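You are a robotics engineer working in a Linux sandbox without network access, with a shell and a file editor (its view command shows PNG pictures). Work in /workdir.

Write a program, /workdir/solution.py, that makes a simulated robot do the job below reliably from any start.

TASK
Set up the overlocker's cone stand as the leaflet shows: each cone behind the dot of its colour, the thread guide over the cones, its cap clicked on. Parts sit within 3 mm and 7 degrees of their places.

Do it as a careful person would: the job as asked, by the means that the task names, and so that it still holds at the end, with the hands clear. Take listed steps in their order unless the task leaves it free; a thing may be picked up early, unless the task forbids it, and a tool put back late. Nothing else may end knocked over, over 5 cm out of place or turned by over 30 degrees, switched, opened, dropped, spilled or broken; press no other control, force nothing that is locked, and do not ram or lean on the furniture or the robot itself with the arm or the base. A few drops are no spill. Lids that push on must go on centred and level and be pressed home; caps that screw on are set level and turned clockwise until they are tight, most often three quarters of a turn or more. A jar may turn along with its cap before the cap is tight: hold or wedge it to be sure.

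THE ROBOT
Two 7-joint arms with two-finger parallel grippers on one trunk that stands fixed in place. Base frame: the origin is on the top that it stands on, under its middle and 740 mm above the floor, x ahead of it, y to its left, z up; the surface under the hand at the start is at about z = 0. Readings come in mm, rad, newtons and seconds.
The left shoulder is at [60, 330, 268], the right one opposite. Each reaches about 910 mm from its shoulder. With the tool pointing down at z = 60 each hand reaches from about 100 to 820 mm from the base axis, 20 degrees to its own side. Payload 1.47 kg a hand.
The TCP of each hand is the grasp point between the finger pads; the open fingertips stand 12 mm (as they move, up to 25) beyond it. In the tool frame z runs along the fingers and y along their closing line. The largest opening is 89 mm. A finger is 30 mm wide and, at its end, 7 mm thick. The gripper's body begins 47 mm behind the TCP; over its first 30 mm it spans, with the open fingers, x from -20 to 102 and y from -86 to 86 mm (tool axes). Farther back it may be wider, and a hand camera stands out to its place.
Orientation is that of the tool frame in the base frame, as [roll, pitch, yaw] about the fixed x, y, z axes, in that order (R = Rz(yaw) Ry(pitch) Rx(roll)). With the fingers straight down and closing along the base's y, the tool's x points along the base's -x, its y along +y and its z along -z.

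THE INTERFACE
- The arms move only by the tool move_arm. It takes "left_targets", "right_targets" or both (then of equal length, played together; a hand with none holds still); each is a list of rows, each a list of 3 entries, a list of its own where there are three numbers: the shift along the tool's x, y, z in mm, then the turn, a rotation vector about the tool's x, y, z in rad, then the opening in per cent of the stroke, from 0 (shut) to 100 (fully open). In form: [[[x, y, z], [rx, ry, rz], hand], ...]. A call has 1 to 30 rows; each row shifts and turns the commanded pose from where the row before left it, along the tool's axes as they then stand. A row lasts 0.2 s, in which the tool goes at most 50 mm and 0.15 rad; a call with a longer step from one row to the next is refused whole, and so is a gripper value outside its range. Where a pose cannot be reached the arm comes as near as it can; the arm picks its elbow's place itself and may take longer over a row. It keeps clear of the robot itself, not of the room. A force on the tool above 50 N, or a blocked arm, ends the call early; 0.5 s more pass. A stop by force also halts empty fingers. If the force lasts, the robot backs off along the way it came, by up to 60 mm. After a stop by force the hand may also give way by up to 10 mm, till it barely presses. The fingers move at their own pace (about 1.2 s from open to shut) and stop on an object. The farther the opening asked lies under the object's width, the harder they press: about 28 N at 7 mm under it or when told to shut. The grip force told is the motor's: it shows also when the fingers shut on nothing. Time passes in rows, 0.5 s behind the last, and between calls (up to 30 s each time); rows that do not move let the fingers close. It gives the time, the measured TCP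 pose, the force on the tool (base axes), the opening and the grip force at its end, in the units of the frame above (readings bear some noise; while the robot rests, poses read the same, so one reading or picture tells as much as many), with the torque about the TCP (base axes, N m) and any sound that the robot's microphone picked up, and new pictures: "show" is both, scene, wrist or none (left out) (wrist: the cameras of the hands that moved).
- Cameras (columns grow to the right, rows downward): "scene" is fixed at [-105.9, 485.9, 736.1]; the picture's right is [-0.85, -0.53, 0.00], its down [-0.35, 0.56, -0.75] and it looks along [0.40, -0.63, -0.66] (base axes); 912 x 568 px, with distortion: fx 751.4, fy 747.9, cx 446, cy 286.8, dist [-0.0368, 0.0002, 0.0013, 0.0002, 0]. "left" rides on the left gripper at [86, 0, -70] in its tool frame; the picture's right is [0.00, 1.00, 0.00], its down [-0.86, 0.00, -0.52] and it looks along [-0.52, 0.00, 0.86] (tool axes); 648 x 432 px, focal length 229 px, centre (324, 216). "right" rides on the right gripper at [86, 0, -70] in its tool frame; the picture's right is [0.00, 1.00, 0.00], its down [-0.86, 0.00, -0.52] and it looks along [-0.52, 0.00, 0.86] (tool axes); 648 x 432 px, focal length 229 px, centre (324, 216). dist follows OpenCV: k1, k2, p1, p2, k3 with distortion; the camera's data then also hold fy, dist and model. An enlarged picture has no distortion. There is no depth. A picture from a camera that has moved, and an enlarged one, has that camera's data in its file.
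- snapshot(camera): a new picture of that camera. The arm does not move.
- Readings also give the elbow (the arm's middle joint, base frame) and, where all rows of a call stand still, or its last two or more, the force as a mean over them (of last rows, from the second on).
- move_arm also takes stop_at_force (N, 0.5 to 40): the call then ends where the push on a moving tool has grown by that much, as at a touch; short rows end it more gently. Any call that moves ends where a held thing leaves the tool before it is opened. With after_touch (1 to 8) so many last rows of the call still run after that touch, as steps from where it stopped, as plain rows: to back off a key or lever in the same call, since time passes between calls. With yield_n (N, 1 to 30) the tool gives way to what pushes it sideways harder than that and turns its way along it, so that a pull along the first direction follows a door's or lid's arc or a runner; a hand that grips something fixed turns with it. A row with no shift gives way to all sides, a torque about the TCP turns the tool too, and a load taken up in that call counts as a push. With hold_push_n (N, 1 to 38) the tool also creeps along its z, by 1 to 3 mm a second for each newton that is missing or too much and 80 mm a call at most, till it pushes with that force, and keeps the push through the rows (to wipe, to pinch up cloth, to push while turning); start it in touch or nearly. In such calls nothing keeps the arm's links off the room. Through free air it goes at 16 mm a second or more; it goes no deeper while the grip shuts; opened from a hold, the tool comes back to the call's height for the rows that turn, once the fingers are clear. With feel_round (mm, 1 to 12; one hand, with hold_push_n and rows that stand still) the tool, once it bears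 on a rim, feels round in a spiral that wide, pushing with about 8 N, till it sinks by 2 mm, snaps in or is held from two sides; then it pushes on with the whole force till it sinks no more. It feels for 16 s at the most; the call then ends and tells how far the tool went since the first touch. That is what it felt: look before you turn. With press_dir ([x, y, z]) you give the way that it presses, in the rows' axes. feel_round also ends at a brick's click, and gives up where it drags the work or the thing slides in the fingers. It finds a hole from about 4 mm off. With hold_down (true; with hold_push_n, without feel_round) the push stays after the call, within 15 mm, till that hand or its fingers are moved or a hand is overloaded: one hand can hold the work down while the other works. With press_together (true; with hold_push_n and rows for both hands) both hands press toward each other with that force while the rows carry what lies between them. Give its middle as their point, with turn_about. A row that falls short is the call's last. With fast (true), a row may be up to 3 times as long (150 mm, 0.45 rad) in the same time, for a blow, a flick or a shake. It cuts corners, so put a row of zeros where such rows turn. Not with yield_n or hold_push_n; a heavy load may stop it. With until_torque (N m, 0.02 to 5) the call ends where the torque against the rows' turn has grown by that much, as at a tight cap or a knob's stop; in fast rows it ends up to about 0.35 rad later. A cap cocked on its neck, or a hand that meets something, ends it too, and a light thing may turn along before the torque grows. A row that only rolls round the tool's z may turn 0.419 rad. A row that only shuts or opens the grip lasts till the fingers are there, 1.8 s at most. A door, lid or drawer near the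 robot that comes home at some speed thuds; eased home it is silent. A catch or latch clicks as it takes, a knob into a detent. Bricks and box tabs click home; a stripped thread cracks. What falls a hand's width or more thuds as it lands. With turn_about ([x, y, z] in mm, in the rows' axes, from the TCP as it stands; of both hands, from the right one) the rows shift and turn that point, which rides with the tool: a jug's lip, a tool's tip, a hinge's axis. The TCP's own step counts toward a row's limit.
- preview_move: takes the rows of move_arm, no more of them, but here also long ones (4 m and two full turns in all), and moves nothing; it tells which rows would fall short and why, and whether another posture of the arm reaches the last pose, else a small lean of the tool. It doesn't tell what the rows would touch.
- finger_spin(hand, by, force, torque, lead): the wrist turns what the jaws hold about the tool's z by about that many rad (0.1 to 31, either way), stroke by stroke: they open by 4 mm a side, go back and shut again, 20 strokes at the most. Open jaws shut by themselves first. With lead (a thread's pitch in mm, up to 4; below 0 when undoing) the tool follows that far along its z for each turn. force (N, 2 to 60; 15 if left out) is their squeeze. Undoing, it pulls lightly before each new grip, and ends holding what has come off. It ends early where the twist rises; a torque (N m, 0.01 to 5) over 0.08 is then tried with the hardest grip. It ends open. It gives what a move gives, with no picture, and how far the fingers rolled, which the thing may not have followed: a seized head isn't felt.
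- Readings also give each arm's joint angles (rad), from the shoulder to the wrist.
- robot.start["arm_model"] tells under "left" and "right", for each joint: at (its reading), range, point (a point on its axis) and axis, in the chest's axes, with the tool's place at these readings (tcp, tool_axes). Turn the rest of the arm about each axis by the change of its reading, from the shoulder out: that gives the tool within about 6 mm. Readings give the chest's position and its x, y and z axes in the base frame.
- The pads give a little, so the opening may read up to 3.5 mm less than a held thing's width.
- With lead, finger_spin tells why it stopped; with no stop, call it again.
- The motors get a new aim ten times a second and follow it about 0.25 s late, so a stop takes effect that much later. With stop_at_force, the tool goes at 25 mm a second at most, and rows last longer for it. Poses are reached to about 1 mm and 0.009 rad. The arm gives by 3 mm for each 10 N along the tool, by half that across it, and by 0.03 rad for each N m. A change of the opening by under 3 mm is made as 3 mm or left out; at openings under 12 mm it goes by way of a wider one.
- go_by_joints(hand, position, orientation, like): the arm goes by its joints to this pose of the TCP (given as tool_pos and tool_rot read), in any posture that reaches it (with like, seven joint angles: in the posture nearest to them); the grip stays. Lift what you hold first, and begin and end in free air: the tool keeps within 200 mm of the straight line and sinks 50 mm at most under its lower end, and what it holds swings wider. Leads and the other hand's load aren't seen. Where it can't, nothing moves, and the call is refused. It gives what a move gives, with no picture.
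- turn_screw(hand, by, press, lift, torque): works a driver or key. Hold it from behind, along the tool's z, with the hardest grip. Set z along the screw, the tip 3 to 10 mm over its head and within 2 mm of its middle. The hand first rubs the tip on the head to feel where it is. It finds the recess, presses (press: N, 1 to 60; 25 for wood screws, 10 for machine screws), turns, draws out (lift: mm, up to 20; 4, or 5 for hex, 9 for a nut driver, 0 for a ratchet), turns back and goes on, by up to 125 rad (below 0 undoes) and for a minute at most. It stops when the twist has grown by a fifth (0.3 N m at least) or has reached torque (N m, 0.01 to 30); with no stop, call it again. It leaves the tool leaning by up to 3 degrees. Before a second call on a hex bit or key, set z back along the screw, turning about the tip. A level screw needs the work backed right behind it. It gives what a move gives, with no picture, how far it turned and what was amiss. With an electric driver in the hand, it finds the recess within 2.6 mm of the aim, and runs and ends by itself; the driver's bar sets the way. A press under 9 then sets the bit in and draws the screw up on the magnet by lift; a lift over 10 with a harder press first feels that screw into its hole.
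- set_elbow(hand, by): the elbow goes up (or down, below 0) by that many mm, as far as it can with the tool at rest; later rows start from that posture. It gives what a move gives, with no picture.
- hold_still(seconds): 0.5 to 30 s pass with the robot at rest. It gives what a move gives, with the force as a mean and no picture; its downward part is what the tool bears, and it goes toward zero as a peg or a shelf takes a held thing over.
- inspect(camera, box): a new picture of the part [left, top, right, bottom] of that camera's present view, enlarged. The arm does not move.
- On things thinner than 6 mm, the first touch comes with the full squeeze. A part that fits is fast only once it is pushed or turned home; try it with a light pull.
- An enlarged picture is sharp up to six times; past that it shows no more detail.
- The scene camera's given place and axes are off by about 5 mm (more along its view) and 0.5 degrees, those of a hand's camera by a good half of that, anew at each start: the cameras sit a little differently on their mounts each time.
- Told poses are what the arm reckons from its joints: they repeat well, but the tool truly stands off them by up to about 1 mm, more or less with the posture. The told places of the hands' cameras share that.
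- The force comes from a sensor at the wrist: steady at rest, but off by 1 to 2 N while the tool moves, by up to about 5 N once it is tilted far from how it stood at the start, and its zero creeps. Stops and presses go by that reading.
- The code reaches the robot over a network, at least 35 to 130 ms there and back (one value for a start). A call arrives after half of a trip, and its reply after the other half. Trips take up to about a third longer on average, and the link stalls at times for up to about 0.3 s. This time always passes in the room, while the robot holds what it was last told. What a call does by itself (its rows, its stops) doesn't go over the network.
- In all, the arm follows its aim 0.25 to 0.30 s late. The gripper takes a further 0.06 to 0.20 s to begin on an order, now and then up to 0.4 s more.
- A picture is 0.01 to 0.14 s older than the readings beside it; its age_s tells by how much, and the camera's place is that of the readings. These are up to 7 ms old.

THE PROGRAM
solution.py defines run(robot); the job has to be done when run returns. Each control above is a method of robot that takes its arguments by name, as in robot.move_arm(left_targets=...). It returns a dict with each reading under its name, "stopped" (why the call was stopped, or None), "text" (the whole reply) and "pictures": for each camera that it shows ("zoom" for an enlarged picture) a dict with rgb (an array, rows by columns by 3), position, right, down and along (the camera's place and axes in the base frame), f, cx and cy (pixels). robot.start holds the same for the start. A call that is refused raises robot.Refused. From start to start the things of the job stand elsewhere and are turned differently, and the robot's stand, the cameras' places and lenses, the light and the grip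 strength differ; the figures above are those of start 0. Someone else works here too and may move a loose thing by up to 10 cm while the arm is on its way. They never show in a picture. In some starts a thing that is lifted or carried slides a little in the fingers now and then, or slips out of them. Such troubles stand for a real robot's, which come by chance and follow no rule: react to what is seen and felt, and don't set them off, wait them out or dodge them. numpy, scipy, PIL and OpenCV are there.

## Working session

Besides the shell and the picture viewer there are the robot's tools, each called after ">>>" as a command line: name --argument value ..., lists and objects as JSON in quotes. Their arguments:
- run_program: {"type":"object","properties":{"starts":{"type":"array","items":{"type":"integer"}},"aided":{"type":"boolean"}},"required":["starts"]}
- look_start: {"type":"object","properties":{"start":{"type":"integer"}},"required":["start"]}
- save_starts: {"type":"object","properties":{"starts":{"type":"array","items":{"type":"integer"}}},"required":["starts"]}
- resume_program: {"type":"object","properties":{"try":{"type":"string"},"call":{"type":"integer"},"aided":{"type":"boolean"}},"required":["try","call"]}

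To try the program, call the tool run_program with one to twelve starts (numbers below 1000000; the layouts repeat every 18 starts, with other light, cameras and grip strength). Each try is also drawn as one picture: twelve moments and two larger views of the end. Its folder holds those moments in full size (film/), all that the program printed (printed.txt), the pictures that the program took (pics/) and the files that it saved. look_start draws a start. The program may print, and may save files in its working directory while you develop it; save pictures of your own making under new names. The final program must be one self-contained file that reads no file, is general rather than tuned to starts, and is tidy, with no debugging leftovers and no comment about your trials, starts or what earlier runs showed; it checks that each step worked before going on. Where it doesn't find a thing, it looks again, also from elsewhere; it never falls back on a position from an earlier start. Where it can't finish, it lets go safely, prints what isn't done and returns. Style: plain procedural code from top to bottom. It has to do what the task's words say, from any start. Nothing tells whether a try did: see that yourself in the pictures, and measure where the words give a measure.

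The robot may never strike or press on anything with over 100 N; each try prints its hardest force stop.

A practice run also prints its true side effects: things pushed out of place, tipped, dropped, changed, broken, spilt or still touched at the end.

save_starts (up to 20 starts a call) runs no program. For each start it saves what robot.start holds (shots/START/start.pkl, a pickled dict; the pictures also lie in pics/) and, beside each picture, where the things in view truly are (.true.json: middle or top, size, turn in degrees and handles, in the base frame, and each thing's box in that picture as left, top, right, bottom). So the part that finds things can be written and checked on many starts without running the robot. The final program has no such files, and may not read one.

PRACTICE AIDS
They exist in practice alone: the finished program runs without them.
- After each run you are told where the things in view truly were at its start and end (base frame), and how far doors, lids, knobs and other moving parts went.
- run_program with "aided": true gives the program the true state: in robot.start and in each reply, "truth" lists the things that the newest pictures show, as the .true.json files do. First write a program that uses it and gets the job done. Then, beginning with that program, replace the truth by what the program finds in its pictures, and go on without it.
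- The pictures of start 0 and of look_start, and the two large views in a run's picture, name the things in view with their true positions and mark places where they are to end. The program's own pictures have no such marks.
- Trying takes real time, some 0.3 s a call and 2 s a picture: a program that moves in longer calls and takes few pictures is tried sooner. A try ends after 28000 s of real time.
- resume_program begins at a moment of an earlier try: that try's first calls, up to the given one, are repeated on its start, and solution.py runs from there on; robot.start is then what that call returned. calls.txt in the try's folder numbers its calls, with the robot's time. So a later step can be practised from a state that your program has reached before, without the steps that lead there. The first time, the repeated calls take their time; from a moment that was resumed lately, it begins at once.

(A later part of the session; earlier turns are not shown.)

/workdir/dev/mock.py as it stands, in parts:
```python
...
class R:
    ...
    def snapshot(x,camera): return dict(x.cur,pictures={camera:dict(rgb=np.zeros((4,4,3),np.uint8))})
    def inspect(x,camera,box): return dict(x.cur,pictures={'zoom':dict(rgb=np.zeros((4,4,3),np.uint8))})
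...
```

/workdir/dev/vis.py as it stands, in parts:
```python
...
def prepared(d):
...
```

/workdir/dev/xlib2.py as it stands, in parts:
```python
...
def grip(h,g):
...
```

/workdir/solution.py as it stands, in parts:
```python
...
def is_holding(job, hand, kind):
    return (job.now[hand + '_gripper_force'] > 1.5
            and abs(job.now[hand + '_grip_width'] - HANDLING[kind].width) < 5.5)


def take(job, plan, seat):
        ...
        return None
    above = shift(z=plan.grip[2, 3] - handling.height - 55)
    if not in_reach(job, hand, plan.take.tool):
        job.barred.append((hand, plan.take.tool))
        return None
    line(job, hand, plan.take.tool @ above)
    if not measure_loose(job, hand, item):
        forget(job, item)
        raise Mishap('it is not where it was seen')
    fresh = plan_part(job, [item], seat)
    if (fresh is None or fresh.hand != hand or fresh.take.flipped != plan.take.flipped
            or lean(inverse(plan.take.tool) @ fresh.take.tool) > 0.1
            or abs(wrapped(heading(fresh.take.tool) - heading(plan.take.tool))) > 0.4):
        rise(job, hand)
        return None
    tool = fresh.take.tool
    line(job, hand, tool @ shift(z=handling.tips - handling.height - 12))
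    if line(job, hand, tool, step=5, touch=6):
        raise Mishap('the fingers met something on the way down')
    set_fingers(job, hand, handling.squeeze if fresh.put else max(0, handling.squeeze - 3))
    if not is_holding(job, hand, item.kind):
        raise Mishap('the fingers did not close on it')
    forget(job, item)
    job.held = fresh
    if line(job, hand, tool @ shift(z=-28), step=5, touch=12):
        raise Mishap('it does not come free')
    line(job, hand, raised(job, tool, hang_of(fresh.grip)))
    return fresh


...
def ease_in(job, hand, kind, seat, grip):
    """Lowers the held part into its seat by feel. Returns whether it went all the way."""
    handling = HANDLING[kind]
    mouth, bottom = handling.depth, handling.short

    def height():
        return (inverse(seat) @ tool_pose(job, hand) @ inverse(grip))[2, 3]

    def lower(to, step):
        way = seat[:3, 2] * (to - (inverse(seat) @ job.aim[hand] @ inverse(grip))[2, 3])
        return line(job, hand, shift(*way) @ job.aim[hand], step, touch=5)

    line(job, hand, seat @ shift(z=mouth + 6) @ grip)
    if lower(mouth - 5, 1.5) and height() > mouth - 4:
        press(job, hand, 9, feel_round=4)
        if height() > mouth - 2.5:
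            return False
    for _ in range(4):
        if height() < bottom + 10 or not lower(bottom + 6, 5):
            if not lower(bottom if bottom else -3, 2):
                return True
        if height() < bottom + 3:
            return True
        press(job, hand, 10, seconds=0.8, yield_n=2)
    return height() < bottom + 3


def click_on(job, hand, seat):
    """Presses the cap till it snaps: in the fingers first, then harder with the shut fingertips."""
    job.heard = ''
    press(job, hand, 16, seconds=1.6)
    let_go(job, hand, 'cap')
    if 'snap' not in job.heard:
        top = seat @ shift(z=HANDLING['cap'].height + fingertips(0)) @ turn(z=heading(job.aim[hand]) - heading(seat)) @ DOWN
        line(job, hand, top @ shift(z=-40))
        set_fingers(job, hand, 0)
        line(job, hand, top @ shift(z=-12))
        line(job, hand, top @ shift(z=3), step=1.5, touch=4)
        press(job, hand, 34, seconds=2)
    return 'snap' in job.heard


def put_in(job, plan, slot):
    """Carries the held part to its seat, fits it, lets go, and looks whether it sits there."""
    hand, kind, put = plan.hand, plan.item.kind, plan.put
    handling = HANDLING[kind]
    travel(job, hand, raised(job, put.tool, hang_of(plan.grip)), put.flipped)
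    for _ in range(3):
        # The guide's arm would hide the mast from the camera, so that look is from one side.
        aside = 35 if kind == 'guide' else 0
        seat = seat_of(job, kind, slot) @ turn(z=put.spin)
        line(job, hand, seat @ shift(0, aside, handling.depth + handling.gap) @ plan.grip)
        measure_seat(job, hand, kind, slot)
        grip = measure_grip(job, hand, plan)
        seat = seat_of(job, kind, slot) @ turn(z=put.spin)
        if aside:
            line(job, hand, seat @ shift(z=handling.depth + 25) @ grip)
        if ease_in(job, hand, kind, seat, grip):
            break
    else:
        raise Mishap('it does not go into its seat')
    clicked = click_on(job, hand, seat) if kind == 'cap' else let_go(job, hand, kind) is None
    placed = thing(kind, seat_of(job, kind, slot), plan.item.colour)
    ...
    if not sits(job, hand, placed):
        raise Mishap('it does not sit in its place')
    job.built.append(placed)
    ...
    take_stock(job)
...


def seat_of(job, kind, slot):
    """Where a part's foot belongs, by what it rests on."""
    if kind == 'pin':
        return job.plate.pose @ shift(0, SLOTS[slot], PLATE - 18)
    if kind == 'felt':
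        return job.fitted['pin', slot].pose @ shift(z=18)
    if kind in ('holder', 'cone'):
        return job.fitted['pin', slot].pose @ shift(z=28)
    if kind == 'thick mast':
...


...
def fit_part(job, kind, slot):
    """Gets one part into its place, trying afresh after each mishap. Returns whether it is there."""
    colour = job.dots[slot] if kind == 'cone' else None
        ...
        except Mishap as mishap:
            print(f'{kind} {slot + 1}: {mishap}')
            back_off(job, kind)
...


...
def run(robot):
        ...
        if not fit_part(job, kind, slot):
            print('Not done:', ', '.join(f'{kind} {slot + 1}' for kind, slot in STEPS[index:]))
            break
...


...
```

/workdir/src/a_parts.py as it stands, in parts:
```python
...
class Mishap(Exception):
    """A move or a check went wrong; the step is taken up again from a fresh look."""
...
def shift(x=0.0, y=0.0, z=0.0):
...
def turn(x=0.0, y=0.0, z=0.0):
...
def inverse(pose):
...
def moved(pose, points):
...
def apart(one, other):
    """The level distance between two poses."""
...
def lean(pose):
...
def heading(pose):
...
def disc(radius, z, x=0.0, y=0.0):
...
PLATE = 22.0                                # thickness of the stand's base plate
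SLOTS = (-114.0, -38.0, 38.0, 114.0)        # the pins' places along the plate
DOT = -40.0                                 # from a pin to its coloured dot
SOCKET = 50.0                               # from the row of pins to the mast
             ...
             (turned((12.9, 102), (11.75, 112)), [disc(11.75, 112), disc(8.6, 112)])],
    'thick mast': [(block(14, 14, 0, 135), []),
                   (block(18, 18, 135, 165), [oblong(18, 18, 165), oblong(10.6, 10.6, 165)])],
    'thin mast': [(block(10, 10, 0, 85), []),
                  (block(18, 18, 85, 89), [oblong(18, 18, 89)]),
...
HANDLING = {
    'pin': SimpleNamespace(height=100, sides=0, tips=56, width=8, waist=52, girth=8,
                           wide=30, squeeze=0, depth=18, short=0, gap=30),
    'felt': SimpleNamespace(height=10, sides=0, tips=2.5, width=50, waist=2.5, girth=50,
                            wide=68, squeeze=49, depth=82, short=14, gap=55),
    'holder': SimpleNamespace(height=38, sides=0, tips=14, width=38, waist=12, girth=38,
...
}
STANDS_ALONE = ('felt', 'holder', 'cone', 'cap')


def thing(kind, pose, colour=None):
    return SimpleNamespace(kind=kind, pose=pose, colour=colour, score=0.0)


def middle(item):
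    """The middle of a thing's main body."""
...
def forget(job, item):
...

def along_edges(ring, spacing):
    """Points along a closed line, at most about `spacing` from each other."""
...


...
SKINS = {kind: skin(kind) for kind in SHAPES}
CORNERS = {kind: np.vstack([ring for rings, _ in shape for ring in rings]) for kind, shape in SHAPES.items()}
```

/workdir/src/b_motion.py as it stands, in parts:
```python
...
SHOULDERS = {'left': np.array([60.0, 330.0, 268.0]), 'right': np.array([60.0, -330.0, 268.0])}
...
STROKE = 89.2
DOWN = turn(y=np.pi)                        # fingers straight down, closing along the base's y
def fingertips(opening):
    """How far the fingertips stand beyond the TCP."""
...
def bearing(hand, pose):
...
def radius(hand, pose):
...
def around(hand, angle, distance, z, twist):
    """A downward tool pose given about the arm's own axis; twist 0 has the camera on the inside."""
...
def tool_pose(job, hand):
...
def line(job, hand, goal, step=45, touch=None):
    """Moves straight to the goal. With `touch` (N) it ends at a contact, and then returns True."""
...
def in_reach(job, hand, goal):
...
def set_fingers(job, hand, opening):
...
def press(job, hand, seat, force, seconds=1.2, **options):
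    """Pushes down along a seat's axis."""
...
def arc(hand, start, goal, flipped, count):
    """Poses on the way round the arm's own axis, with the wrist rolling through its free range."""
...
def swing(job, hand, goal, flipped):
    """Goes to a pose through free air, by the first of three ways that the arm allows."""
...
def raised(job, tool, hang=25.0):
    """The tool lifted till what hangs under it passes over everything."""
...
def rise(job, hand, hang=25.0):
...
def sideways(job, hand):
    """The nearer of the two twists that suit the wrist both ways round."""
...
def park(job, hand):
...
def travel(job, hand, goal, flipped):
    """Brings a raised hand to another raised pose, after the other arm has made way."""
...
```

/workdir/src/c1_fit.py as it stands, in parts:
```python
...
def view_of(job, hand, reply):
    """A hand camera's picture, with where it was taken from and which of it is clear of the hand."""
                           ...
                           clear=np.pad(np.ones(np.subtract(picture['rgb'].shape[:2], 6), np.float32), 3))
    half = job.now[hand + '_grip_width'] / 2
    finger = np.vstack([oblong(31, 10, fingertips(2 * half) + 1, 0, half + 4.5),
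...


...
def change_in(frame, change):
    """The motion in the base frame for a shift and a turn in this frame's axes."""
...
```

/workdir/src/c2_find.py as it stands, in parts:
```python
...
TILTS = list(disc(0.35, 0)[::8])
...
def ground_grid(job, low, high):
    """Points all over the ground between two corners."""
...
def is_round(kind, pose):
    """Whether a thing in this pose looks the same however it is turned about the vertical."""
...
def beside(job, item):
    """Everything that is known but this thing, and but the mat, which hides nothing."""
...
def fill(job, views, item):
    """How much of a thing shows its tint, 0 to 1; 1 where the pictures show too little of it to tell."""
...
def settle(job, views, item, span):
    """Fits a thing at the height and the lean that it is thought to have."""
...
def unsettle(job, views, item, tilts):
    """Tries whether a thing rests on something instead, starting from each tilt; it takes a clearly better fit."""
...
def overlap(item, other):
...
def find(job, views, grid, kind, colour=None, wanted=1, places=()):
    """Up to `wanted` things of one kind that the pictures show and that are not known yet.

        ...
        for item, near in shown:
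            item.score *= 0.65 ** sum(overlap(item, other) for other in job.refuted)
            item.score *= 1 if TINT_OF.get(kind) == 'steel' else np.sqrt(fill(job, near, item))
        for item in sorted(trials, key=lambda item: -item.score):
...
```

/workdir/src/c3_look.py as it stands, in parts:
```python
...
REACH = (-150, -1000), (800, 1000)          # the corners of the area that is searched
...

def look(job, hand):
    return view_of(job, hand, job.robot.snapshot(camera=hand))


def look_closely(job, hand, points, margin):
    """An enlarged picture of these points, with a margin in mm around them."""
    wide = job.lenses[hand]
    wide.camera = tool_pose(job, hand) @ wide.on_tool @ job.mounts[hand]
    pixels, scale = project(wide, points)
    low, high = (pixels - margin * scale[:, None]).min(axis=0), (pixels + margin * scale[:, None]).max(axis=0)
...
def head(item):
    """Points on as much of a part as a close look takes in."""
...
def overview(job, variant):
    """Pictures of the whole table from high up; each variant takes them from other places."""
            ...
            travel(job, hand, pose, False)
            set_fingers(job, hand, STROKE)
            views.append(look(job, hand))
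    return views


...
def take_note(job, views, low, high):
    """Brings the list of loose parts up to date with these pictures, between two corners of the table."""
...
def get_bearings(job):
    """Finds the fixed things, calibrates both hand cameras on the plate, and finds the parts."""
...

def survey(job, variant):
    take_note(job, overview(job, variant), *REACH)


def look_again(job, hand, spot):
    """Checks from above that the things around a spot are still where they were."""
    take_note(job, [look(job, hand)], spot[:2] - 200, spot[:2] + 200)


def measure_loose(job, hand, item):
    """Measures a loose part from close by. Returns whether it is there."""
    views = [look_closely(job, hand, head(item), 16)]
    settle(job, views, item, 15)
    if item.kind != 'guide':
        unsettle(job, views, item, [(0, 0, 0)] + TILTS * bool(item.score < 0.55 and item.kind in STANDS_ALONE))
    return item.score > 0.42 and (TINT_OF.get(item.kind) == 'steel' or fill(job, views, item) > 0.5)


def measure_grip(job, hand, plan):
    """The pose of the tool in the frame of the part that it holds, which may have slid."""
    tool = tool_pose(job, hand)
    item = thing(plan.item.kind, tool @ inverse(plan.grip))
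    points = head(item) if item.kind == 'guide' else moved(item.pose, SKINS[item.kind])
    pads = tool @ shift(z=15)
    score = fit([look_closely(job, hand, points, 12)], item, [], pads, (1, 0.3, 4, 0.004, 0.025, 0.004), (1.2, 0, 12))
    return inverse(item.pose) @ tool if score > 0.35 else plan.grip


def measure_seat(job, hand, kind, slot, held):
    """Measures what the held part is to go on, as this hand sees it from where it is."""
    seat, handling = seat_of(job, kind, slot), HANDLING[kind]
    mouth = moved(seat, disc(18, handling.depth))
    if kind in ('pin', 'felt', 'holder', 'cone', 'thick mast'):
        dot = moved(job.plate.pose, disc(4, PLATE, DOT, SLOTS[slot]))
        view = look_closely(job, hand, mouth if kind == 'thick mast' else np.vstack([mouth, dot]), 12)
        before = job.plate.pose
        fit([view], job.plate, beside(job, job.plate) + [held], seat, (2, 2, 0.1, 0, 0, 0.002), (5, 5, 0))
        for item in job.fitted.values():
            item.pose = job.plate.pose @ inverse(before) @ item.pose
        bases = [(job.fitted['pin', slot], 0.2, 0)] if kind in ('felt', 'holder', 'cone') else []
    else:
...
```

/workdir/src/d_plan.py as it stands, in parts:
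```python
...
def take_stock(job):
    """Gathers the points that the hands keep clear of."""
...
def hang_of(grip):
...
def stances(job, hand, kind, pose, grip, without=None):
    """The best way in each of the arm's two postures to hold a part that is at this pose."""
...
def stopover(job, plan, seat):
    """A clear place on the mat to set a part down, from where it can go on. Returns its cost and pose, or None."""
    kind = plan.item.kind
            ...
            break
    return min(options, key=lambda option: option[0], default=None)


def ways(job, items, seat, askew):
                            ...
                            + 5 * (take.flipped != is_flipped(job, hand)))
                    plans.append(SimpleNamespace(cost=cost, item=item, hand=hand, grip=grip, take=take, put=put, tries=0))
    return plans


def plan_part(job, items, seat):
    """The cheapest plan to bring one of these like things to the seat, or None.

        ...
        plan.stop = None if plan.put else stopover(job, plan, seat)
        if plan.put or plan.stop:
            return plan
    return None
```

```bash
cd /workdir && python3 - <<'E'
def sub(path, old, new, count=1):
    s=open(path).read(); assert old in s,(path,old); open(path,'w').write(s.replace(old,new,count))
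sub('src/d_plan.py','''                    plans.append(SimpleNamespace(cost=cost, item=item, hand=hand, grip=grip, take=take, put=put, tries=0))
''','''                    if put or askew or item.kind in STANDS_ALONE:
                        plans.append(SimpleNamespace(cost=cost, item=item, hand=hand, grip=grip, take=take, put=put))
''')
sub('src/d_plan.py','''from where it can go on. Returns its cost and pose, or None."""''','''from where it can go on; None if there is none."""''')
sub('src/d_plan.py','''    return min(options, key=lambda option: option[0], default=None)
''','''    return min(options, key=lambda option: option[0], default=(0, None))[1]
''')
sub('src/d_plan.py','''        if plan.put or plan.stop:
''','''        if plan.put or plan.stop is not None:
''')
sub('src/c2_find.py','''            item.score *= 0.65 ** sum(overlap(item, other) for other in job.refuted)
''','''            item.score *= 0.7 ** sum(overlap(item, other) and item.pose[:3, 2] @ other.pose[:3, 2] > 0.85
                                     for other in job.refuted)
''')
s=open('src/c3_look.py').read()
s=s.replace('''def look(job, hand):
    return view_of(job, hand, job.robot.snapshot(camera=hand))
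''','''def look(job, hand):
    return view_of(job, hand, job.robot.snapshot(camera=hand))


def look_thoroughly(job, hand):
    """A picture, and enlargements of the part of it that lies ahead of the fingers."""
    boxes = [[30, 20, 354, 236], [294, 20, 618, 236]]
    return [look(job, hand)] + [view_of(job, hand, job.robot.inspect(camera=hand, box=box)) for box in boxes]
''')
s=s.replace('''            set_fingers(job, hand, STROKE)
            views.append(look(job, hand))
    return views
''','''            set_fingers(job, hand, STROKE)
            views += look_thoroughly(job, hand) if variant else [look(job, hand)]
    return views
''')
a=s.index('def survey(')
s=s[:a]+'''def survey(job, variant):
    take_note(job, overview(job, variant), *REACH)


def look_around(job, hand):
    """Searches the table under the hand from three sides."""
    spot, views = job.aim[hand], []
    set_fingers(job, hand, STROKE)
    for twist in (sideways(job, hand), np.pi, -sideways(job, hand)):
        pose = around(hand, bearing(hand, spot), np.clip(radius(hand, spot), 300, 520), max(260, job.tallest + 80), twist)
        travel(job, hand, pose, False)
        views += look_thoroughly(job, hand)
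    take_note(job, views, spot[:2, 3] - 400, spot[:2, 3] + 400)


def look_again(job, hand, item):
    """Checks from above that the things around a part are as they were. Returns whether the part is."""
    take_note(job, [look(job, hand)], middle(item)[:2] - 200, middle(item)[:2] + 200)
    return any(other is item for other in job.things)


def measure_loose(job, hand, item):
    """Measures a loose part from close by. Returns whether it is there; if not, it is forgotten."""
    forget(job, item)
    expected = thing(item.kind, item.pose)
    views = [look_closely(job, hand, head(item), 18)]
    settle(job, views, item, 15)
    unsettle(job, views, item, [(0, 0, 0)] + TILTS * bool(item.score < 0.55 and is_round(item.kind, item.pose)))
    if item.kind in STANDS_ALONE:
        item.score *= np.sqrt(fill(job, views, item))
        if item.score < 0.55 or item.kind == 'cap':
            grid = ground_grid(job, middle(item)[:2] - 90, middle(item)[:2] + 90)
            for other in find(job, views, grid, item.kind, item.colour):
                if other.score > item.score + 0.03:
                    item.pose, item.score = other.pose, other.score
    if item.score > 0.4:
        job.things.append(item)
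    else:
        job.refuted.append(expected)
    take_stock(job)
    return item.score > 0.4


def measure_grip(job, plan):
    """Measures how the held part lies in the fingers, where it may have slid or swung."""
    tool, kind = tool_pose(job, plan.hand), plan.item.kind
    held, pads = thing(kind, tool @ inverse(plan.grip)), tool @ shift(z=15)
    start = held.pose
    views = [look_closely(job, plan.hand, head(held) if kind == 'guide' else moved(start, SKINS[kind]), 14)]
    in_line = plan.grip[2, 2] < -0.98
    held.score = fit(views, held, [], pads, (1, 0.3, 4, 0.004, 0.025, 0.004) if in_line else (3, 0.3, 3, 0.01, 0.08, 0.01),
                     (1.2 if in_line else 6, 0, 12))
    for angle in (0, 0.2, -0.2, 0.45, -0.45) if held.score < 0.55 else ():
        trial = thing(kind, change_in(pads, (0, 0, 0, 0, angle, 0)) @ start)
        trial.score = fit(views, trial, [], pads, (3, 0.3, 3, 0.01, 0.1, 0.01), (18, 0, 14)) - 0.06
        held = max(held, trial, key=lambda option: option.score)
    if held.score > 0.33:
        plan.grip = inverse(held.pose) @ tool


def measure_seat(job, plan, slot):
    """Measures what the held part is to go on, as its hand sees it from where it is."""
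    hand, kind = plan.hand, plan.item.kind
    held = thing(kind, tool_pose(job, hand) @ inverse(plan.grip))
    seat = seat_of(job, kind, slot)
    mouth = moved(seat, disc(18, HANDLING[kind].depth))
    base = job.fitted.get((RESTS_ON[kind], slot))
    if RESTS_ON[kind] in ('plate', 'pin'):
        dot = moved(job.plate.pose, disc(4, PLATE, DOT, SLOTS[slot]))
        views = [look_closely(job, hand, mouth if kind == 'thick mast' else np.vstack([mouth, dot]), 12)]
        before = job.plate.pose
        fit(views, job.plate, beside(job, job.plate) + [held], seat, (2, 2, 0.1, 0, 0, 0.002), (5, 5, 0))
        for item in job.fitted.values():
            item.pose = job.plate.pose @ inverse(before) @ item.pose
        play, span = 0.2, None
    else:
        views = [look_closely(job, hand, np.vstack([mouth, mouth - [0, 0, 35]]), 14)]
        play, span = 1.5, (7, 7, 0)
    if base:
        base.score = fit(views, base, beside(job, base) + [held], base.pose @ shift(z=10),
                         (play, play, 0.1, 0.015, 0.015, 0.01), span)


def sits(job, hand, placed):
    """Whether a part that was let go shows in its place; its pose is then the measured one."""
    seat = middle(placed)
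    play = 12 if placed.kind == 'guide' else 3
    views = [look_closely(job, hand, head(placed), 10 + play)]
    placed.score = fit(views, placed, beside(job, placed), placed.pose, (play / 4, play / 4, 0.2, 0.015, 0.015, 0.01),
                       (play, play, 0))
    return placed.score > 0.38 and np.linalg.norm(middle(placed) - seat) < play + 1
'''
open('src/c3_look.py','w').write(s)
sub('src/a_parts.py','''STANDS_ALONE = ('felt', 'holder', 'cone', 'cap')
''','''STANDS_ALONE = ('felt', 'holder', 'cone', 'cap')
RESTS_ON = {'pin': 'plate', 'felt': 'pin', 'holder': 'pin', 'cone': 'pin',
            'thick mast': 'plate', 'thin mast': 'thick mast', 'guide': 'thin mast', 'cap': 'guide'}
FOOT = {'pin': 4, 'felt': 18, 'holder': 28, 'cone': 28,         # how high over the foot of what it rests on
        'thick mast': 8.3, 'thin mast': 138, 'guide': 89, 'cap': 14}
''')
sub('src/a_parts.py','''def along_edges(''','''def seat_of(job, kind, slot):
    """Where a part's foot belongs."""
    if RESTS_ON[kind] == 'plate':
        return job.plate.pose @ (shift(0, SLOTS[slot], FOOT[kind]) if kind == 'pin' else shift(SOCKET, 0, FOOT[kind]))
    return job.fitted[RESTS_ON[kind], slot].pose @ shift(z=FOOT[kind])


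def along_edges(''')
E
cat > src/e_job.py <<'E'


# ---------------------------------------------------------------- taking and placing a part

def is_holding(job, hand, kind):
    width = job.now[hand + '_grip_width']
    return job.now[hand + '_gripper_force'] > 1.5 and max(2.5, HANDLING[kind].width - 9) < width < HANDLING[kind].width + 7


def let_go(job, hand, kind):
    job.held = None
    set_fingers(job, hand, max(job.opening[hand], HANDLING[kind].wide))


def take(job, plan):
    """Looks at the part again and again on the way to it, and lifts it, unless the looks call for another plan."""
    hand, item = plan.hand, plan.item
    handling = HANDLING[item.kind]
    job.trying = (hand, plan.take.flipped), plan.take.tool
    travel(job, hand, raised(job, plan.take.tool), plan.take.flipped)
    job.opening[hand] = handling.wide
    if not look_again(job, hand, item):
        return
    if not in_reach(job, hand, plan.take.tool):
        job.barred.append(job.trying)
        return
    standoff = fingertips(handling.width) - moved(inverse(plan.grip), CORNERS[item.kind])[:, 2].min()
    line(job, hand, shift(z=standoff + 50) @ plan.take.tool)
    if not measure_loose(job, hand, item):
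        raise Mishap('it is not where it was seen')
    fresh = stances(job, hand, item.kind, item.pose, plan.grip, item).get(plan.take.flipped)
    if not fresh or fresh.cost > plan.take.cost + 15 or np.abs(fresh.tool - plan.take.tool)[:3, :3].max() > 0.45:
        rise(job, hand)
        return
    plan.take, tool = fresh, fresh.tool
    line(job, hand, tool @ shift(z=-standoff - 12))
    # The fingers feel for the ground beside a thing that lies on it.
    lying = 0.9 < lean(item.pose) < 2.3
    line(job, hand, shift(z=-2 * lying) @ tool, step=3 if lying else 5, touch=4 if lying else 6)
    if tool_pose(job, hand)[2, 3] > tool[2, 3] + 3:
        raise Mishap('the fingers met something on the way down')
    set_fingers(job, hand, handling.squeeze if plan.put else max(0, handling.squeeze - 3))
    if not is_holding(job, hand, item.kind):
        raise Mishap('the fingers did not close on it')
    forget(job, item)
    job.held, job.tries = plan, 0
    if line(job, hand, job.aim[hand] @ shift(z=-28), step=5, touch=12):
        job.held = None
        raise Mishap('it does not come free')
    rise(job, hand, hang_of(plan.grip))


def carry(job, plan, pose):
    """Brings the held part over a pose. Returns how it is turned about its axis there."""
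    take_stock(job)
    put = stances(job, plan.hand, plan.item.kind, pose, plan.grip).get(plan.take.flipped)
    if put is None:
        raise Mishap('the hand has no room there')
    job.trying = (plan.hand, put.flipped), put.tool
    travel(job, plan.hand, raised(job, put.tool, hang_of(plan.grip)), put.flipped)
    return turn(z=put.spin)


def set_down(job, plan, pose):
    """Lowers the held part till it rests at this pose, and lets it go."""
    hand = plan.hand
    pose = pose @ carry(job, plan, pose)
    line(job, hand, shift(z=50) @ pose @ plan.grip)
    measure_grip(job, plan)
    line(job, hand, shift(z=35) @ pose @ plan.grip)
    line(job, hand, shift(z=-3) @ pose @ plan.grip, step=3, touch=3)
    let_go(job, hand, plan.item.kind)
    job.things.append(thing(plan.item.kind, pose, plan.item.colour))
    take_stock(job)
    rise(job, hand)


def ease_in(job, hand, kind, seat, grip):
    """Lowers the held part into its seat by feel. Returns whether it went all the way."""
    handling = HANDLING[kind]
    mouth, bottom = handling.depth, handling.short

    def height():
        return (inverse(seat) @ tool_pose(job, hand) @ inverse(grip))[2, 3]

    def lower(to, step):
        way = seat[:3, 2] * (to - (inverse(seat) @ job.aim[hand] @ inverse(grip))[2, 3])
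        return line(job, hand, shift(*way) @ job.aim[hand], step, touch=5)

    line(job, hand, seat @ shift(z=mouth + 7) @ grip)
    if lower(mouth - 5, 1.5) and height() > mouth - 4:
        press(job, hand, seat, 9, feel_round=4)
        if height() > mouth - 2.5:
            return False
    for _ in range(4):
        if height() < bottom + 10 or not lower(bottom + 6, 5):
            if not lower(bottom if bottom else -5, 2):
                return True
        if height() < bottom + 3:
            return True
        press(job, hand, seat, 10, seconds=0.8, yield_n=2)
    return height() < bottom + 3


def click_on(job, hand, seat):
    """Presses the cap till it snaps: in the fingers first, then harder with the shut fingertips."""
    press(job, hand, seat, 16, seconds=1.6)
    let_go(job, hand, 'cap')
    if 'snap' not in job.heard:
        top = seat @ shift(z=HANDLING['cap'].height + fingertips(0)) @ turn(z=heading(job.aim[hand]) - heading(seat)) @ DOWN
        line(job, hand, top @ shift(z=-40))
        set_fingers(job, hand, 0)
        line(job, hand, top @ shift(z=-12))
        line(job, hand, top @ shift(z=3), step=1.5, touch=4)
        press(job, hand, seat, 34, seconds=2)


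def count_in(job, placed, slot):
    forget(job, placed)
    job.built.append(placed)
    job.fitted[placed.kind, slot] = placed
    take_stock(job)


def put_in(job, plan, slot):
    """Carries the held part to its seat, fits it, lets go, and looks whether it sits there."""
    hand, kind = plan.hand, plan.item.kind
    handling = HANDLING[kind]
    spin = carry(job, plan, job.seat @ shift(z=handling.short))
    # The guide's arm would hide the mast from the camera, so that look is from one side.
    aside = 35 if kind == 'guide' else 0
    job.heard = ''
    for _ in range(2):
        line(job, hand, job.seat @ spin @ shift(0, aside, handling.depth + handling.gap) @ plan.grip)
        measure_grip(job, plan)
        measure_seat(job, plan, slot)
        job.seat = seat_of(job, kind, slot)
        if aside or plan.grip[2, 2] > -0.98:
            line(job, hand, job.seat @ spin @ shift(z=handling.depth + 25) @ plan.grip)
        if ease_in(job, hand, kind, job.seat @ spin, plan.grip):
            break
        line(job, hand, shift(z=handling.depth + 10) @ job.aim[hand])
    else:
        raise Mishap('it does not go into its seat')
    if kind == 'cap':
        click_on(job, hand, job.seat)
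    else:
        let_go(job, hand, kind)
    placed = thing(kind, job.seat, plan.item.colour)
    top = job.seat[2, 3] + max(handling.height, handling.depth)
    line(job, hand, shift(z=top + 65 - job.aim[hand][2, 3]) @ job.aim[hand])
    if not sits(job, hand, placed):
        raise Mishap('it does not sit in its place')
    count_in(job, placed, slot)
    rise(job, hand)


def recover(job):
    """Gets the hands clear after a mishap.

    A part that is still held is kept for another try or two and then put back; one that got away
    is looked for.
    """
    kind, plan = job.wanted[0], job.held
    job.aim = {hand: tool_pose(job, hand) for hand in SHOULDERS}
    if plan and not is_holding(job, plan.hand, kind):
        job.held = job.trying = None
    if job.trying:
        job.barred.append(job.trying)
        job.trying = None
    if job.held:
        job.tries += 1
        rise(job, plan.hand, hang_of(plan.grip))
        if job.tries >= 3:
            set_down(job, plan, plan.item.pose)
        return
    for hand in job.at_work:
        let_go(job, hand, kind)
        rise(job, hand)
    look_around(job, min(job.at_work))


def advance(job, slot):
    """Takes the wanted part one stage nearer to its seat. Returns False if there is no way to."""
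    items = [item for item in job.things if (item.kind, item.colour) == job.wanted]
    for item in items:
        if lean(item.pose) < 0.15 and np.linalg.norm(item.pose[:3, 3] - job.seat[:3, 3]) < (12 if item.kind == 'guide' else 4):
            count_in(job, item, slot)
            return True
    if not job.held:
        fallen = [item for item in items if lean(item.pose) > 0.9 or item.pose[2, 3] > 25]
        plan = plan_part(job, fallen, job.seat) or plan_part(job, items, job.seat)
        if plan is None:
            return False
        take(job, plan)
    if job.held and job.held.put:
        put_in(job, job.held, slot)
    elif job.held:
        set_down(job, job.held, job.held.stop)
    return True


def fit_part(job, kind, slot):
    """Gets one part into its place, trying afresh after each mishap. Returns whether it is there."""
    job.wanted = kind, job.dots[slot] if kind == 'cone' else None
    job.seat, job.barred, job.trying = seat_of(job, kind, slot), [], None
    surveys, troubled = 0, False
    for _ in range(24):
        try:
            if troubled:
                recover(job)
            troubled = False
            if not advance(job, slot):
                surveys += 1
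                if surveys > 4:
                    break
                job.refuted = job.refuted * (surveys < 3)
                survey(job, surveys)
        except (Mishap, job.robot.Refused) as mishap:
            print(f'{kind} {slot + 1}: {mishap}')
            troubled = True
        if (kind, slot) in job.fitted:
            return True
    return False


def stand_clear(job):
    """Puts back what is still held and takes the hands out of the way."""
    for _ in range(3):
        try:
            job.aim = {hand: tool_pose(job, hand) for hand in SHOULDERS}
            if job.held:
                rise(job, job.held.hand, hang_of(job.held.grip))
                set_down(job, job.held, job.held.item.pose)
            for hand in job.at_work:
                set_fingers(job, hand, max(job.opening[hand], 30))
                rise(job, hand)
                park(job, hand)
            return
        except (Mishap, job.robot.Refused) as mishap:
            print(f'standing clear: {mishap}')


STEPS = ([(kind, slot) for kind in ('pin', 'felt', 'holder', 'cone') for slot in range(4)]
         + [(kind, 0) for kind in ('thick mast', 'thin mast', 'guide', 'cap')])


def run(robot):
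    job = SimpleNamespace(robot=robot, now=robot.start, heard='', at_work=set(SHOULDERS), held=None,
                          things=[], built=[], fitted={}, refuted=[], clutter=np.zeros((0, 3)), tallest=180.0,
                          wanted=None, seat=None, lenses={}, opening={hand: STROKE for hand in SHOULDERS},
                          mounts={hand: np.eye(4) for hand in SHOULDERS})
    job.aim = {hand: tool_pose(job, hand) for hand in SHOULDERS}
    to_do = list(STEPS)
    try:
        get_bearings(job)
        while to_do and fit_part(job, *to_do[0]):
            to_do.pop(0)
    except (Mishap, robot.Refused) as mishap:
        print(mishap)
    stand_clear(job)
    if to_do:
        print('Not done:', ', '.join(f'{kind} {slot + 1}' for kind, slot in to_do))
    elif 'snap' not in job.heard:
        print('The cap is on, but no click was heard.')
    else:
        print('The cone stand is set up.')
E
cat > src/z_rec.py <<'E'


# ---- dev recording
import pickle,time,copy
_REP=[]; _N=[0]; _T0=time.time()
def _pack(r):
    r=dict(r)
    if r.get('pictures'): r['pictures']={k:dict(p,rgb=cv2.imencode('.png',p['rgb'],[cv2.IMWRITE_PNG_COMPRESSION,1])[1]) for k,p in r['pictures'].items()}
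    return r
def _state(job):
    s=SimpleNamespace(**{k:v for k,v in vars(job).items() if k not in('robot','skins','lenses','now')})
    s.now={k:v for k,v in job.now.items() if k!='pictures'}
    s.lenses={h:SimpleNamespace(f=v.f,centre=v.centre,on_tool=v.on_tool,rgb=np.zeros((432,648,0))) for h,v in job.lenses.items()}
    return s
def _d(it): return '%s%s(%.0f,%.0f,%.0f)%s s%.2f'%(it.kind,'/'+it.colour[0] if it.colour else '',*middle(it),' L%.2f'%lean(it.pose) if lean(it.pose)>.06 else '',it.score)
def _rv(T): return (Rotation.from_matrix(T[:3,:3]).as_rotvec()*100).round(1)
def _recorded(name):
    f=globals()[name]
    def g(job,*a):
        _N[0]+=1; n=_N[0]; before=pickle.dumps((_state(job),a)); _REP.clear(); old=list(job.things); t=time.process_time()
        g0=a[0].grip if name=='measure_grip' else None; s0=job.seat; p0=a[1].pose if name in('measure_loose','sits') else None
        out=None
        try: out=f(job,*a); return out
        finally:
            pickle.dump(dict(name=name,before=before,replies=list(_REP),start=_pack(job.robot.start) if name=='get_bearings' else None),open('v%03d_%s.pkl'%(n,name),'wb'))
            if name=='measure_grip': d=inverse(g0)@a[0].grip; m='d %s r %s s%.2f'%(d[:3,3],_rv(d),_S[0])
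            elif name=='measure_seat': d=inverse(s0)@seat_of(job,a[0].item.kind,a[1]); m='d %s r %s s%s'%(d[:3,3],_rv(d),['%.2f'%s for s in _S[::-1][:2]])
            elif p0 is not None: d=inverse(p0)@a[1].pose; m='%s d %s r %s %s'%(_d(a[1]),d[:3,3],_rv(d),out)
            else: m=' '.join(['-'+_d(i) for i in old if not any(i is j for j in job.things)]+['+'+_d(i) for i in job.things if not any(i is j for j in old)])
            if name=='get_bearings': m+=' BUILT '+' '.join(_d(i) for i in job.built)+' %s %s'%(getattr(job,'dots',''),{h:M[:3,3] for h,M in job.mounts.items()})
            print('  v%03d %s [%.0fs] %s'%(n,name,time.process_time()-t,m)); _S.clear()
    globals()[name]=g
_S=[]; _fit0=fit
def fit(*a,**k):
    s=_fit0(*a,**k); _S.append(s); return s
for _n in 'get_bearings survey look_around look_again measure_loose measure_grip measure_seat sits'.split(): _recorded(_n)
E
cat > src/z_dev.py <<'E'


# ---- dev wrapper
import builtins,traceback,time
_log=open('log.txt','w')
np.set_printoptions(precision=1,suppress=True,linewidth=200)
def print(*a): builtins.print(*a,file=_log,flush=True)
_KNOWN=('time','text','pictures','truth','arm_model','stopped','head pan, tilt')
class _Spy:
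    def __init__(s,r): s.r=r; s.n=0; s.start=r.start; s.Refused=r.Refused
    def __getattr__(s,name):
        def f(**k):
            s.n+=1; h=k.get('hand') or k.get('camera') or ('left' if 'left_targets' in k else 'right')
            try: r=getattr(s.r,name)(**k)
            except s.r.Refused as e: _REP.append(None); print('#%d REFUSED'%s.n,name,str(e)[:200],np.array(k.get('position',0))); raise
            _REP.append(_pack(r))
            if name=='preview_move':
                if 'every row' not in r['text']: print('#%d preview'%s.n,r['text'][:250])
            elif name not in('snapshot','inspect'):
                ex={a:b for a,b in r.items() if not a.startswith(('left_','right_','chest','right joints','left joints','stopped in')) and a not in _KNOWN}
                opt={a:b for a,b in k.items() if a in('stop_at_force','hold_push_n','feel_round','yield_n')}
                print('   #%d %.0fs %s %s'%(s.n,r['time'],h[0],'J' if name=='go_by_joints' else 'm'),np.array(r[h+'_tool_pos']),'F',np.array(r[h+'_contact_force']),'w',r[h+'_grip_width'],r[h+'_gripper_force'],list(opt.values()) or '',np.array(r[h+'_joint angles']) if name=='go_by_joints' else '',(r['stopped'] or '')[:90].replace('the force on the tool changed by as much as was asked','touch'),ex or '')
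            return r
        return f
_run,_take,_fit,_carry=run,take,fit_part,carry
def take(job,plan):
    print(' take',_d(plan.item),plan.hand,'cost %.0f'%plan.cost,'flip',plan.take.flipped,'put' if plan.put else 'stop %s L%.1f'%(plan.stop[:3,3],lean(plan.stop)),'toollean %.2f pitch %.2f'%(np.pi-lean(plan.take.tool),np.arctan2(-plan.grip[0,2],-plan.grip[2,2])))
    return _take(job,plan)
_DROPS=set()
def carry(job,plan,pose):
    key=(plan.item.kind,sum(k==plan.item.kind for k,_ in job.fitted))
    if key in _DROPS and plan.put:
        _DROPS.discard(key); hand=plan.hand; goal=raised(job,plan.put.tool,hang_of(plan.grip))
        try: swing(job,hand,arc(hand,job.aim[hand],goal,plan.take.flipped,5)[_RNG.integers(0,4)],plan.take.flipped)
        except Mishap: pass
        job.held=None; job.opening[hand]=HANDLING[key[0]].wide
        line(job,hand,shift(*_RNG.normal(0,20,2))@job.aim[hand]@turn(0,*_RNG.normal(0,.12,2)),step=6); job.held=plan; print('INJECTED DROP',key,job.aim[hand][:3,3]); raise Mishap('it slipped out of the fingers')
    return _carry(job,plan,pose)
def fit_part(job,kind,slot):
    print('==',kind,slot,'real %.0f cpu %.0f'%(time.time()-_T0,time.process_time())); return _fit(job,kind,slot)
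def run(robot):
    global _RNG
    _RNG=np.random.default_rng(int(robot.start['pictures']['left']['rgb'].sum()))
    if INJECT: _DROPS.update(INJECT(_RNG))
    try: _run(_Spy(robot))
    except Exception: print('CRASH',traceback.format_exc())
INJECT=None
E
cat > build.sh <<'E'
#!/bin/bash
cd /workdir/src
MAIN="a_parts.py b_motion.py c1_fit.py c2_find.py c3_look.py d_plan.py e_job.py"
case $1 in
 dev) cat $MAIN z_rec.py z_dev.py > ../solution.py; [ -n "$2" ] && echo "$2" >> ../solution.py;;
 final) cat $MAIN > ../solution.py;;
esac
python3 -m py_compile ../solution.py && wc -l ../solution.py
E
rm src/c_stub.py; head -c 200 src/b_motion.py | head -3; tail -c 100 src/a_parts.py | od -c | tail -3; ./build.sh dev; python3 -m pyflakes solution.py 2>&1 | head
```

```text
# ---------------------------------------------------------------- moving the arms

SHOULDERS = {'left': np.array([60.0, 330.0, 268.0]), 'right': np.array([60.0, -330.0, 268.0])}
0000120   n       S   H   A   P   E   S   .   i   t   e   m   s   (   )
0000140   }  \n  \n  \n
0000144
1552 ../solution.py
python3.13: No module named pyflakes
```

```bash
cd /workdir && cat dev/mock.py | head -60; cat > tmp/t12.py <<'E'
import sys; sys.path.insert(0,'dev')
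exec(open('dev/vis.py').read())
exec(compile(open('src/d_plan.py').read(),'d','exec'))
cur=[None]
look_closely=lambda job,hand,p,m: cur[0]
S=[]; fit0=fit
def fit(*a,**k): s=fit0(*a,**k); S.append(s); return s
for d in sys.argv[1:]:
    job,V,TT=prepared(d); job.things=TT; job.fitted={}; job.plate=job.built[1]; print(d)
    for v in V[29:]:
        r=v.r; tag=r['tag']; cur[0]=v; h=v.hand; S.clear(); t0=time.time()
        job.now={h+'_tool_pos':v.tool[:3,3],h+'_tool_rot':Rotation.from_matrix(v.tool[:3,:3]).as_euler('xyz'),h+'_grip_width':r['w']}
        if tag=='loose':
            it=thing(r['kind'],shift(3,-2)@r['pose'],r['colour']); job.things=[t for t in job.things if not(t.kind==it.kind and (apart(t.pose,it.pose)<20 or t.colour and t.colour==it.colour))]+[it]
            ok=measure_loose(job,h,it); forget(job,it); print('L %s %s s%.2f'%(it.kind,(inverse(r['pose'])@it.pose)[:3,3].round(1),it.score),'' if ok else 'FAIL',end=' | ')
        elif tag=='seat': seatv=v
        elif tag=='grip':
            k=r['kind']; g=inverse(r['pose'])@v.tool; plan=NS(hand=h,item=thing(k,r['pose']),grip=g); measure_grip(job,plan); print('G %s s%.2f n%d'%((inverse(g)@plan.grip)[:3,3].round(1),S[0],len(S)),end=' | ')
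            slot=sum(kk==k for kk,_ in job.fitted); cur[0]=seatv; S.clear(); s0=seat_of(job,k,slot); measure_seat(job,plan,slot); print('S %s %s'%((inverse(seatv.r['pose'])@seat_of(job,k,slot))[:3,3].round(1),np.round(S,2)),end=' | ')
        elif tag=='sits':
            k=r['kind']; slot=sum(kk==k for kk,_ in job.fitted); p=thing(k,seat_of(job,k,slot),r['colour']); ok=sits(job,h,p); job.built.append(p); job.fitted[k,slot]=p
            print('P %s s%.2f'%((inverse(r['pose'])@p.pose)[:3,3].round(1),p.score),'' if ok else 'FAIL')
E
export OMP_NUM_THREADS=1 OPENBLAS_NUM_THREADS=1; python3 tmp/t12.py runs/018_start18 > tmp/o1.txt 2>&1 & python3 tmp/t12.py runs/018_start27 > tmp/o2.txt 2>&1; wait; cat tmp/o1.txt tmp/o2.txt | sed -E 's/ +/ /g'
```

```text
import sys,os,pickle,json,numpy as np
from scipy.spatial.transform import Rotation as Ro
os.makedirs('/tmp/mock',exist_ok=True); os.chdir('/tmp/mock')
g={}; exec(open('/workdir/solution.py').read(),g)
i=int(sys.argv[1]); s=pickle.load(open(f'/workdir/shots/{i}/start.pkl','rb'))
truth=sum([json.load(open(f'/workdir/shots/{i}/pics/000_{c}.true.json'))['things'] for c in ('scene','left','right')],[])
truth+=[dict(name=n,centre=c,tilt=0) for n,c in (('thick mast',[357,-35,92]),('thin mast',[307,-355,66]),('thread guide',[364,-200,28]),('mast cap',[374,-591,19]))]
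s['truth']=truth
class R:
    Refused=KeyError; start=s; cur=dict(s); kind=None
    def go_by_joints(x,hand,position,orientation,like):
        x.cur=dict(x.cur,**{hand+'_tool_pos':position,hand+'_tool_rot':orientation,hand+'_joint angles':like}); return x.cur
    def move_arm(x,**k):
        h='left' if 'left_targets' in k else 'right'; p=np.array(x.cur[h+'_tool_pos']); M=Ro.from_euler('xyz',x.cur[h+'_tool_rot']).as_matrix()
        assert len(k[h+'_targets'])<=30
        for d,r,o in k[h+'_targets']:
            assert np.linalg.norm(d)<=50 and np.linalg.norm(r)<=.15 and 0<=o<=100
            p=p+M@d; M=M@Ro.from_rotvec(r).as_matrix()
        json.dumps(k)
        x.cur=dict(x.cur,**{h+'_tool_pos':list(p),h+'_tool_rot':list(Ro.from_matrix(M).as_euler('xyz')),h+'_grip_width':max(o*.892,g['HANDLING'][x.kind].width if x.kind else 0),h+'_gripper_force':20}); return x.cur
    def preview_move(x,**k): return {'text':'every row is in reach'}
    def snapshot(x,camera): return dict(x.cur,pictures={camera:dict(rgb=np.zeros((4,4,3),np.uint8))})
    def inspect(x,camera,box): return dict(x.cur,pictures={'zoom':dict(rgb=np.zeros((4,4,3),np.uint8))})
r=R(); f=g['fit_part']
def fp(job,kind,slot): r.kind=kind; return f(job,kind,slot)
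g['fit_part']=fp
g['run'](r)
runs/018_start18
L pin [ 0.2 -0.8 0. ] s0.70 | G [ 0.6 -0.2 -0.7] s0.77 n1 | S [ 0.5 0.4 -0. ] [0.88] | P [ 0.3 0.3 -0. ] s0.70 
L pin [ 0. -0.7 0. ] s0.70 | G [-0. 0.2 -1. ] s0.58 n1 | S [-0. 1.1 -0.1] [0.83] | P [-0.2 1.2 -0.1] s0.70 
runs/018_start27
L pin [0.5 0. 0. ] s0.70 | G [ 0.3 -0.7 -0.4] s0.71 n1 | S [-0.2 0.1 -0.1] [0.85] | P [-0.2 0. -0.1] s0.70 
L pin [-0. -0.4 0.1] s0.71 | G [ 1. -0.7 -1.5] s0.61 n1 | S [-0.4 -0.4 -0.1] [0.83] | P [-0.3 -0.4 -0.1] s0.67 
L pin [ 0.8 0.2 -0.1] s0.71 | G [-0.4 -0.6 -0.4] s0.60 n1 | S [ 0. 0.1 -0.2] [0.8] | P [ 0.2 0.2 -0.2] s0.69 
L pin [0.7 0.5 0. ] s0.71 | G [ 0.2 -0.7 -1.5] s0.64 n1 | S [ 0.4 0.2 -0.3] [0.83] | P [ 0.7 0.4 -0.3] s0.71 
L felt [ 0.4 0.5 -0. ] s0.67 | G [ 1.5 0. -2.9] s0.57 n1 | S [-0.2 -0.4 -0.3] [0.56 0.68] | P [-0.1 0.3 -0.3] s0.73 
L felt [ 0. -0.3 -0.2] s0.70 | G [ 2.1 -0.3 -7.4] s0.55 n6 | S [-0.1 -0.3 -0.3] [0.68 0.66] | P [-0.4 -0.4 -0.4] s0.70 
L felt [ 0.7 -0.4 -0.4] s0.71 | G [ 0.8 -0.1 -2.8] s0.56 n1 | S [ 0.1 -0.4 -0.4] [0.53 0.69] | P [ 0.5 1. -0.2] s0.73 
L felt [-0.8 -0.4 -0.4] s0.73 | L felt [-1.4 0.2 -0.4] s0.66 | G [ 1.9 -0.4 -7. ] s0.50 n6 | S [-0. -0.1 -0.4] [0.55 0.72] | P [ 0.8 1.2 -0.4] s0.71 
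L holder [ 0.3 0.5 -0.1] s0.75 | L holder [-53.7 -24.2 -0.1] s0.69 | L holder [0.1 0.9 0.1] s0.74 | G [ 0.4 -0.6 -1.6] s0.79 n1 | S [ 0.3 -0.1 -0.4] [0.59 0.69] | P [-0.2 -0.2 -0.4] s0.71 
L holder [ 0.4 -0.2 -0. ] s0.73 | G [ 0.5 -1. -1.1] s0.74 n1 | S [ 0.1 -0. -0.4] [0.68 0.68] | P [-0.2 -0.2 -0.4] s0.71 
L holder [-0.2 0.4 0.2] s0.75 | G [-0. -0.9 -0.9] s0.78 n1 | S [ 0.5 0. -0.4] [0.62 0.7 ] | P [-0.7 0.1 -0.4] s0.72 
L holder [ 0.7 -0.5 0.1] s0.65 | G [ 1.2 -0.4 -2.2] s0.72 n1 | S [ 0.5 0.3 -0.4] [0.7 0.73] | P [ 0.3 0.9 -0.4] s0.69 
L cone [ 0.5 -0.5 -0.4] s0.74 | G [ 0.6 -0.9 -1.3] s0.75 n1 | S [ 0.5 0.1 -0.4] [0.53 0.76] | P [ 0.2 -0.6 -0.5] s0.84 
L cone [ 0.5 -0. -0.1] s0.73 | G [ 0.2 -0.7 -1.7] s0.71 n1 | S [-0.6 0. -0.5] [0.61 0.69] | P [ 1.2 0.7 -0.4] s0.82 
L cone [ 0.3 0.2 -0.3] s0.71 | G [ 0.8 -0.6 -1.8] s0.66 n1 | S [-0.4 0.1 -0.5] [0.54 0.67] | P [ 0.6 0.6 -0.5] s0.82 
L cone [0.3 0.5 0.3] s0.72 | G [-0.1 -0.9 -0.8] s0.70 n1 | S [-0.4 0.3 -0.5] [0.54 0.67] | P [ 1.1 0.7 -0.4] s0.83 
```

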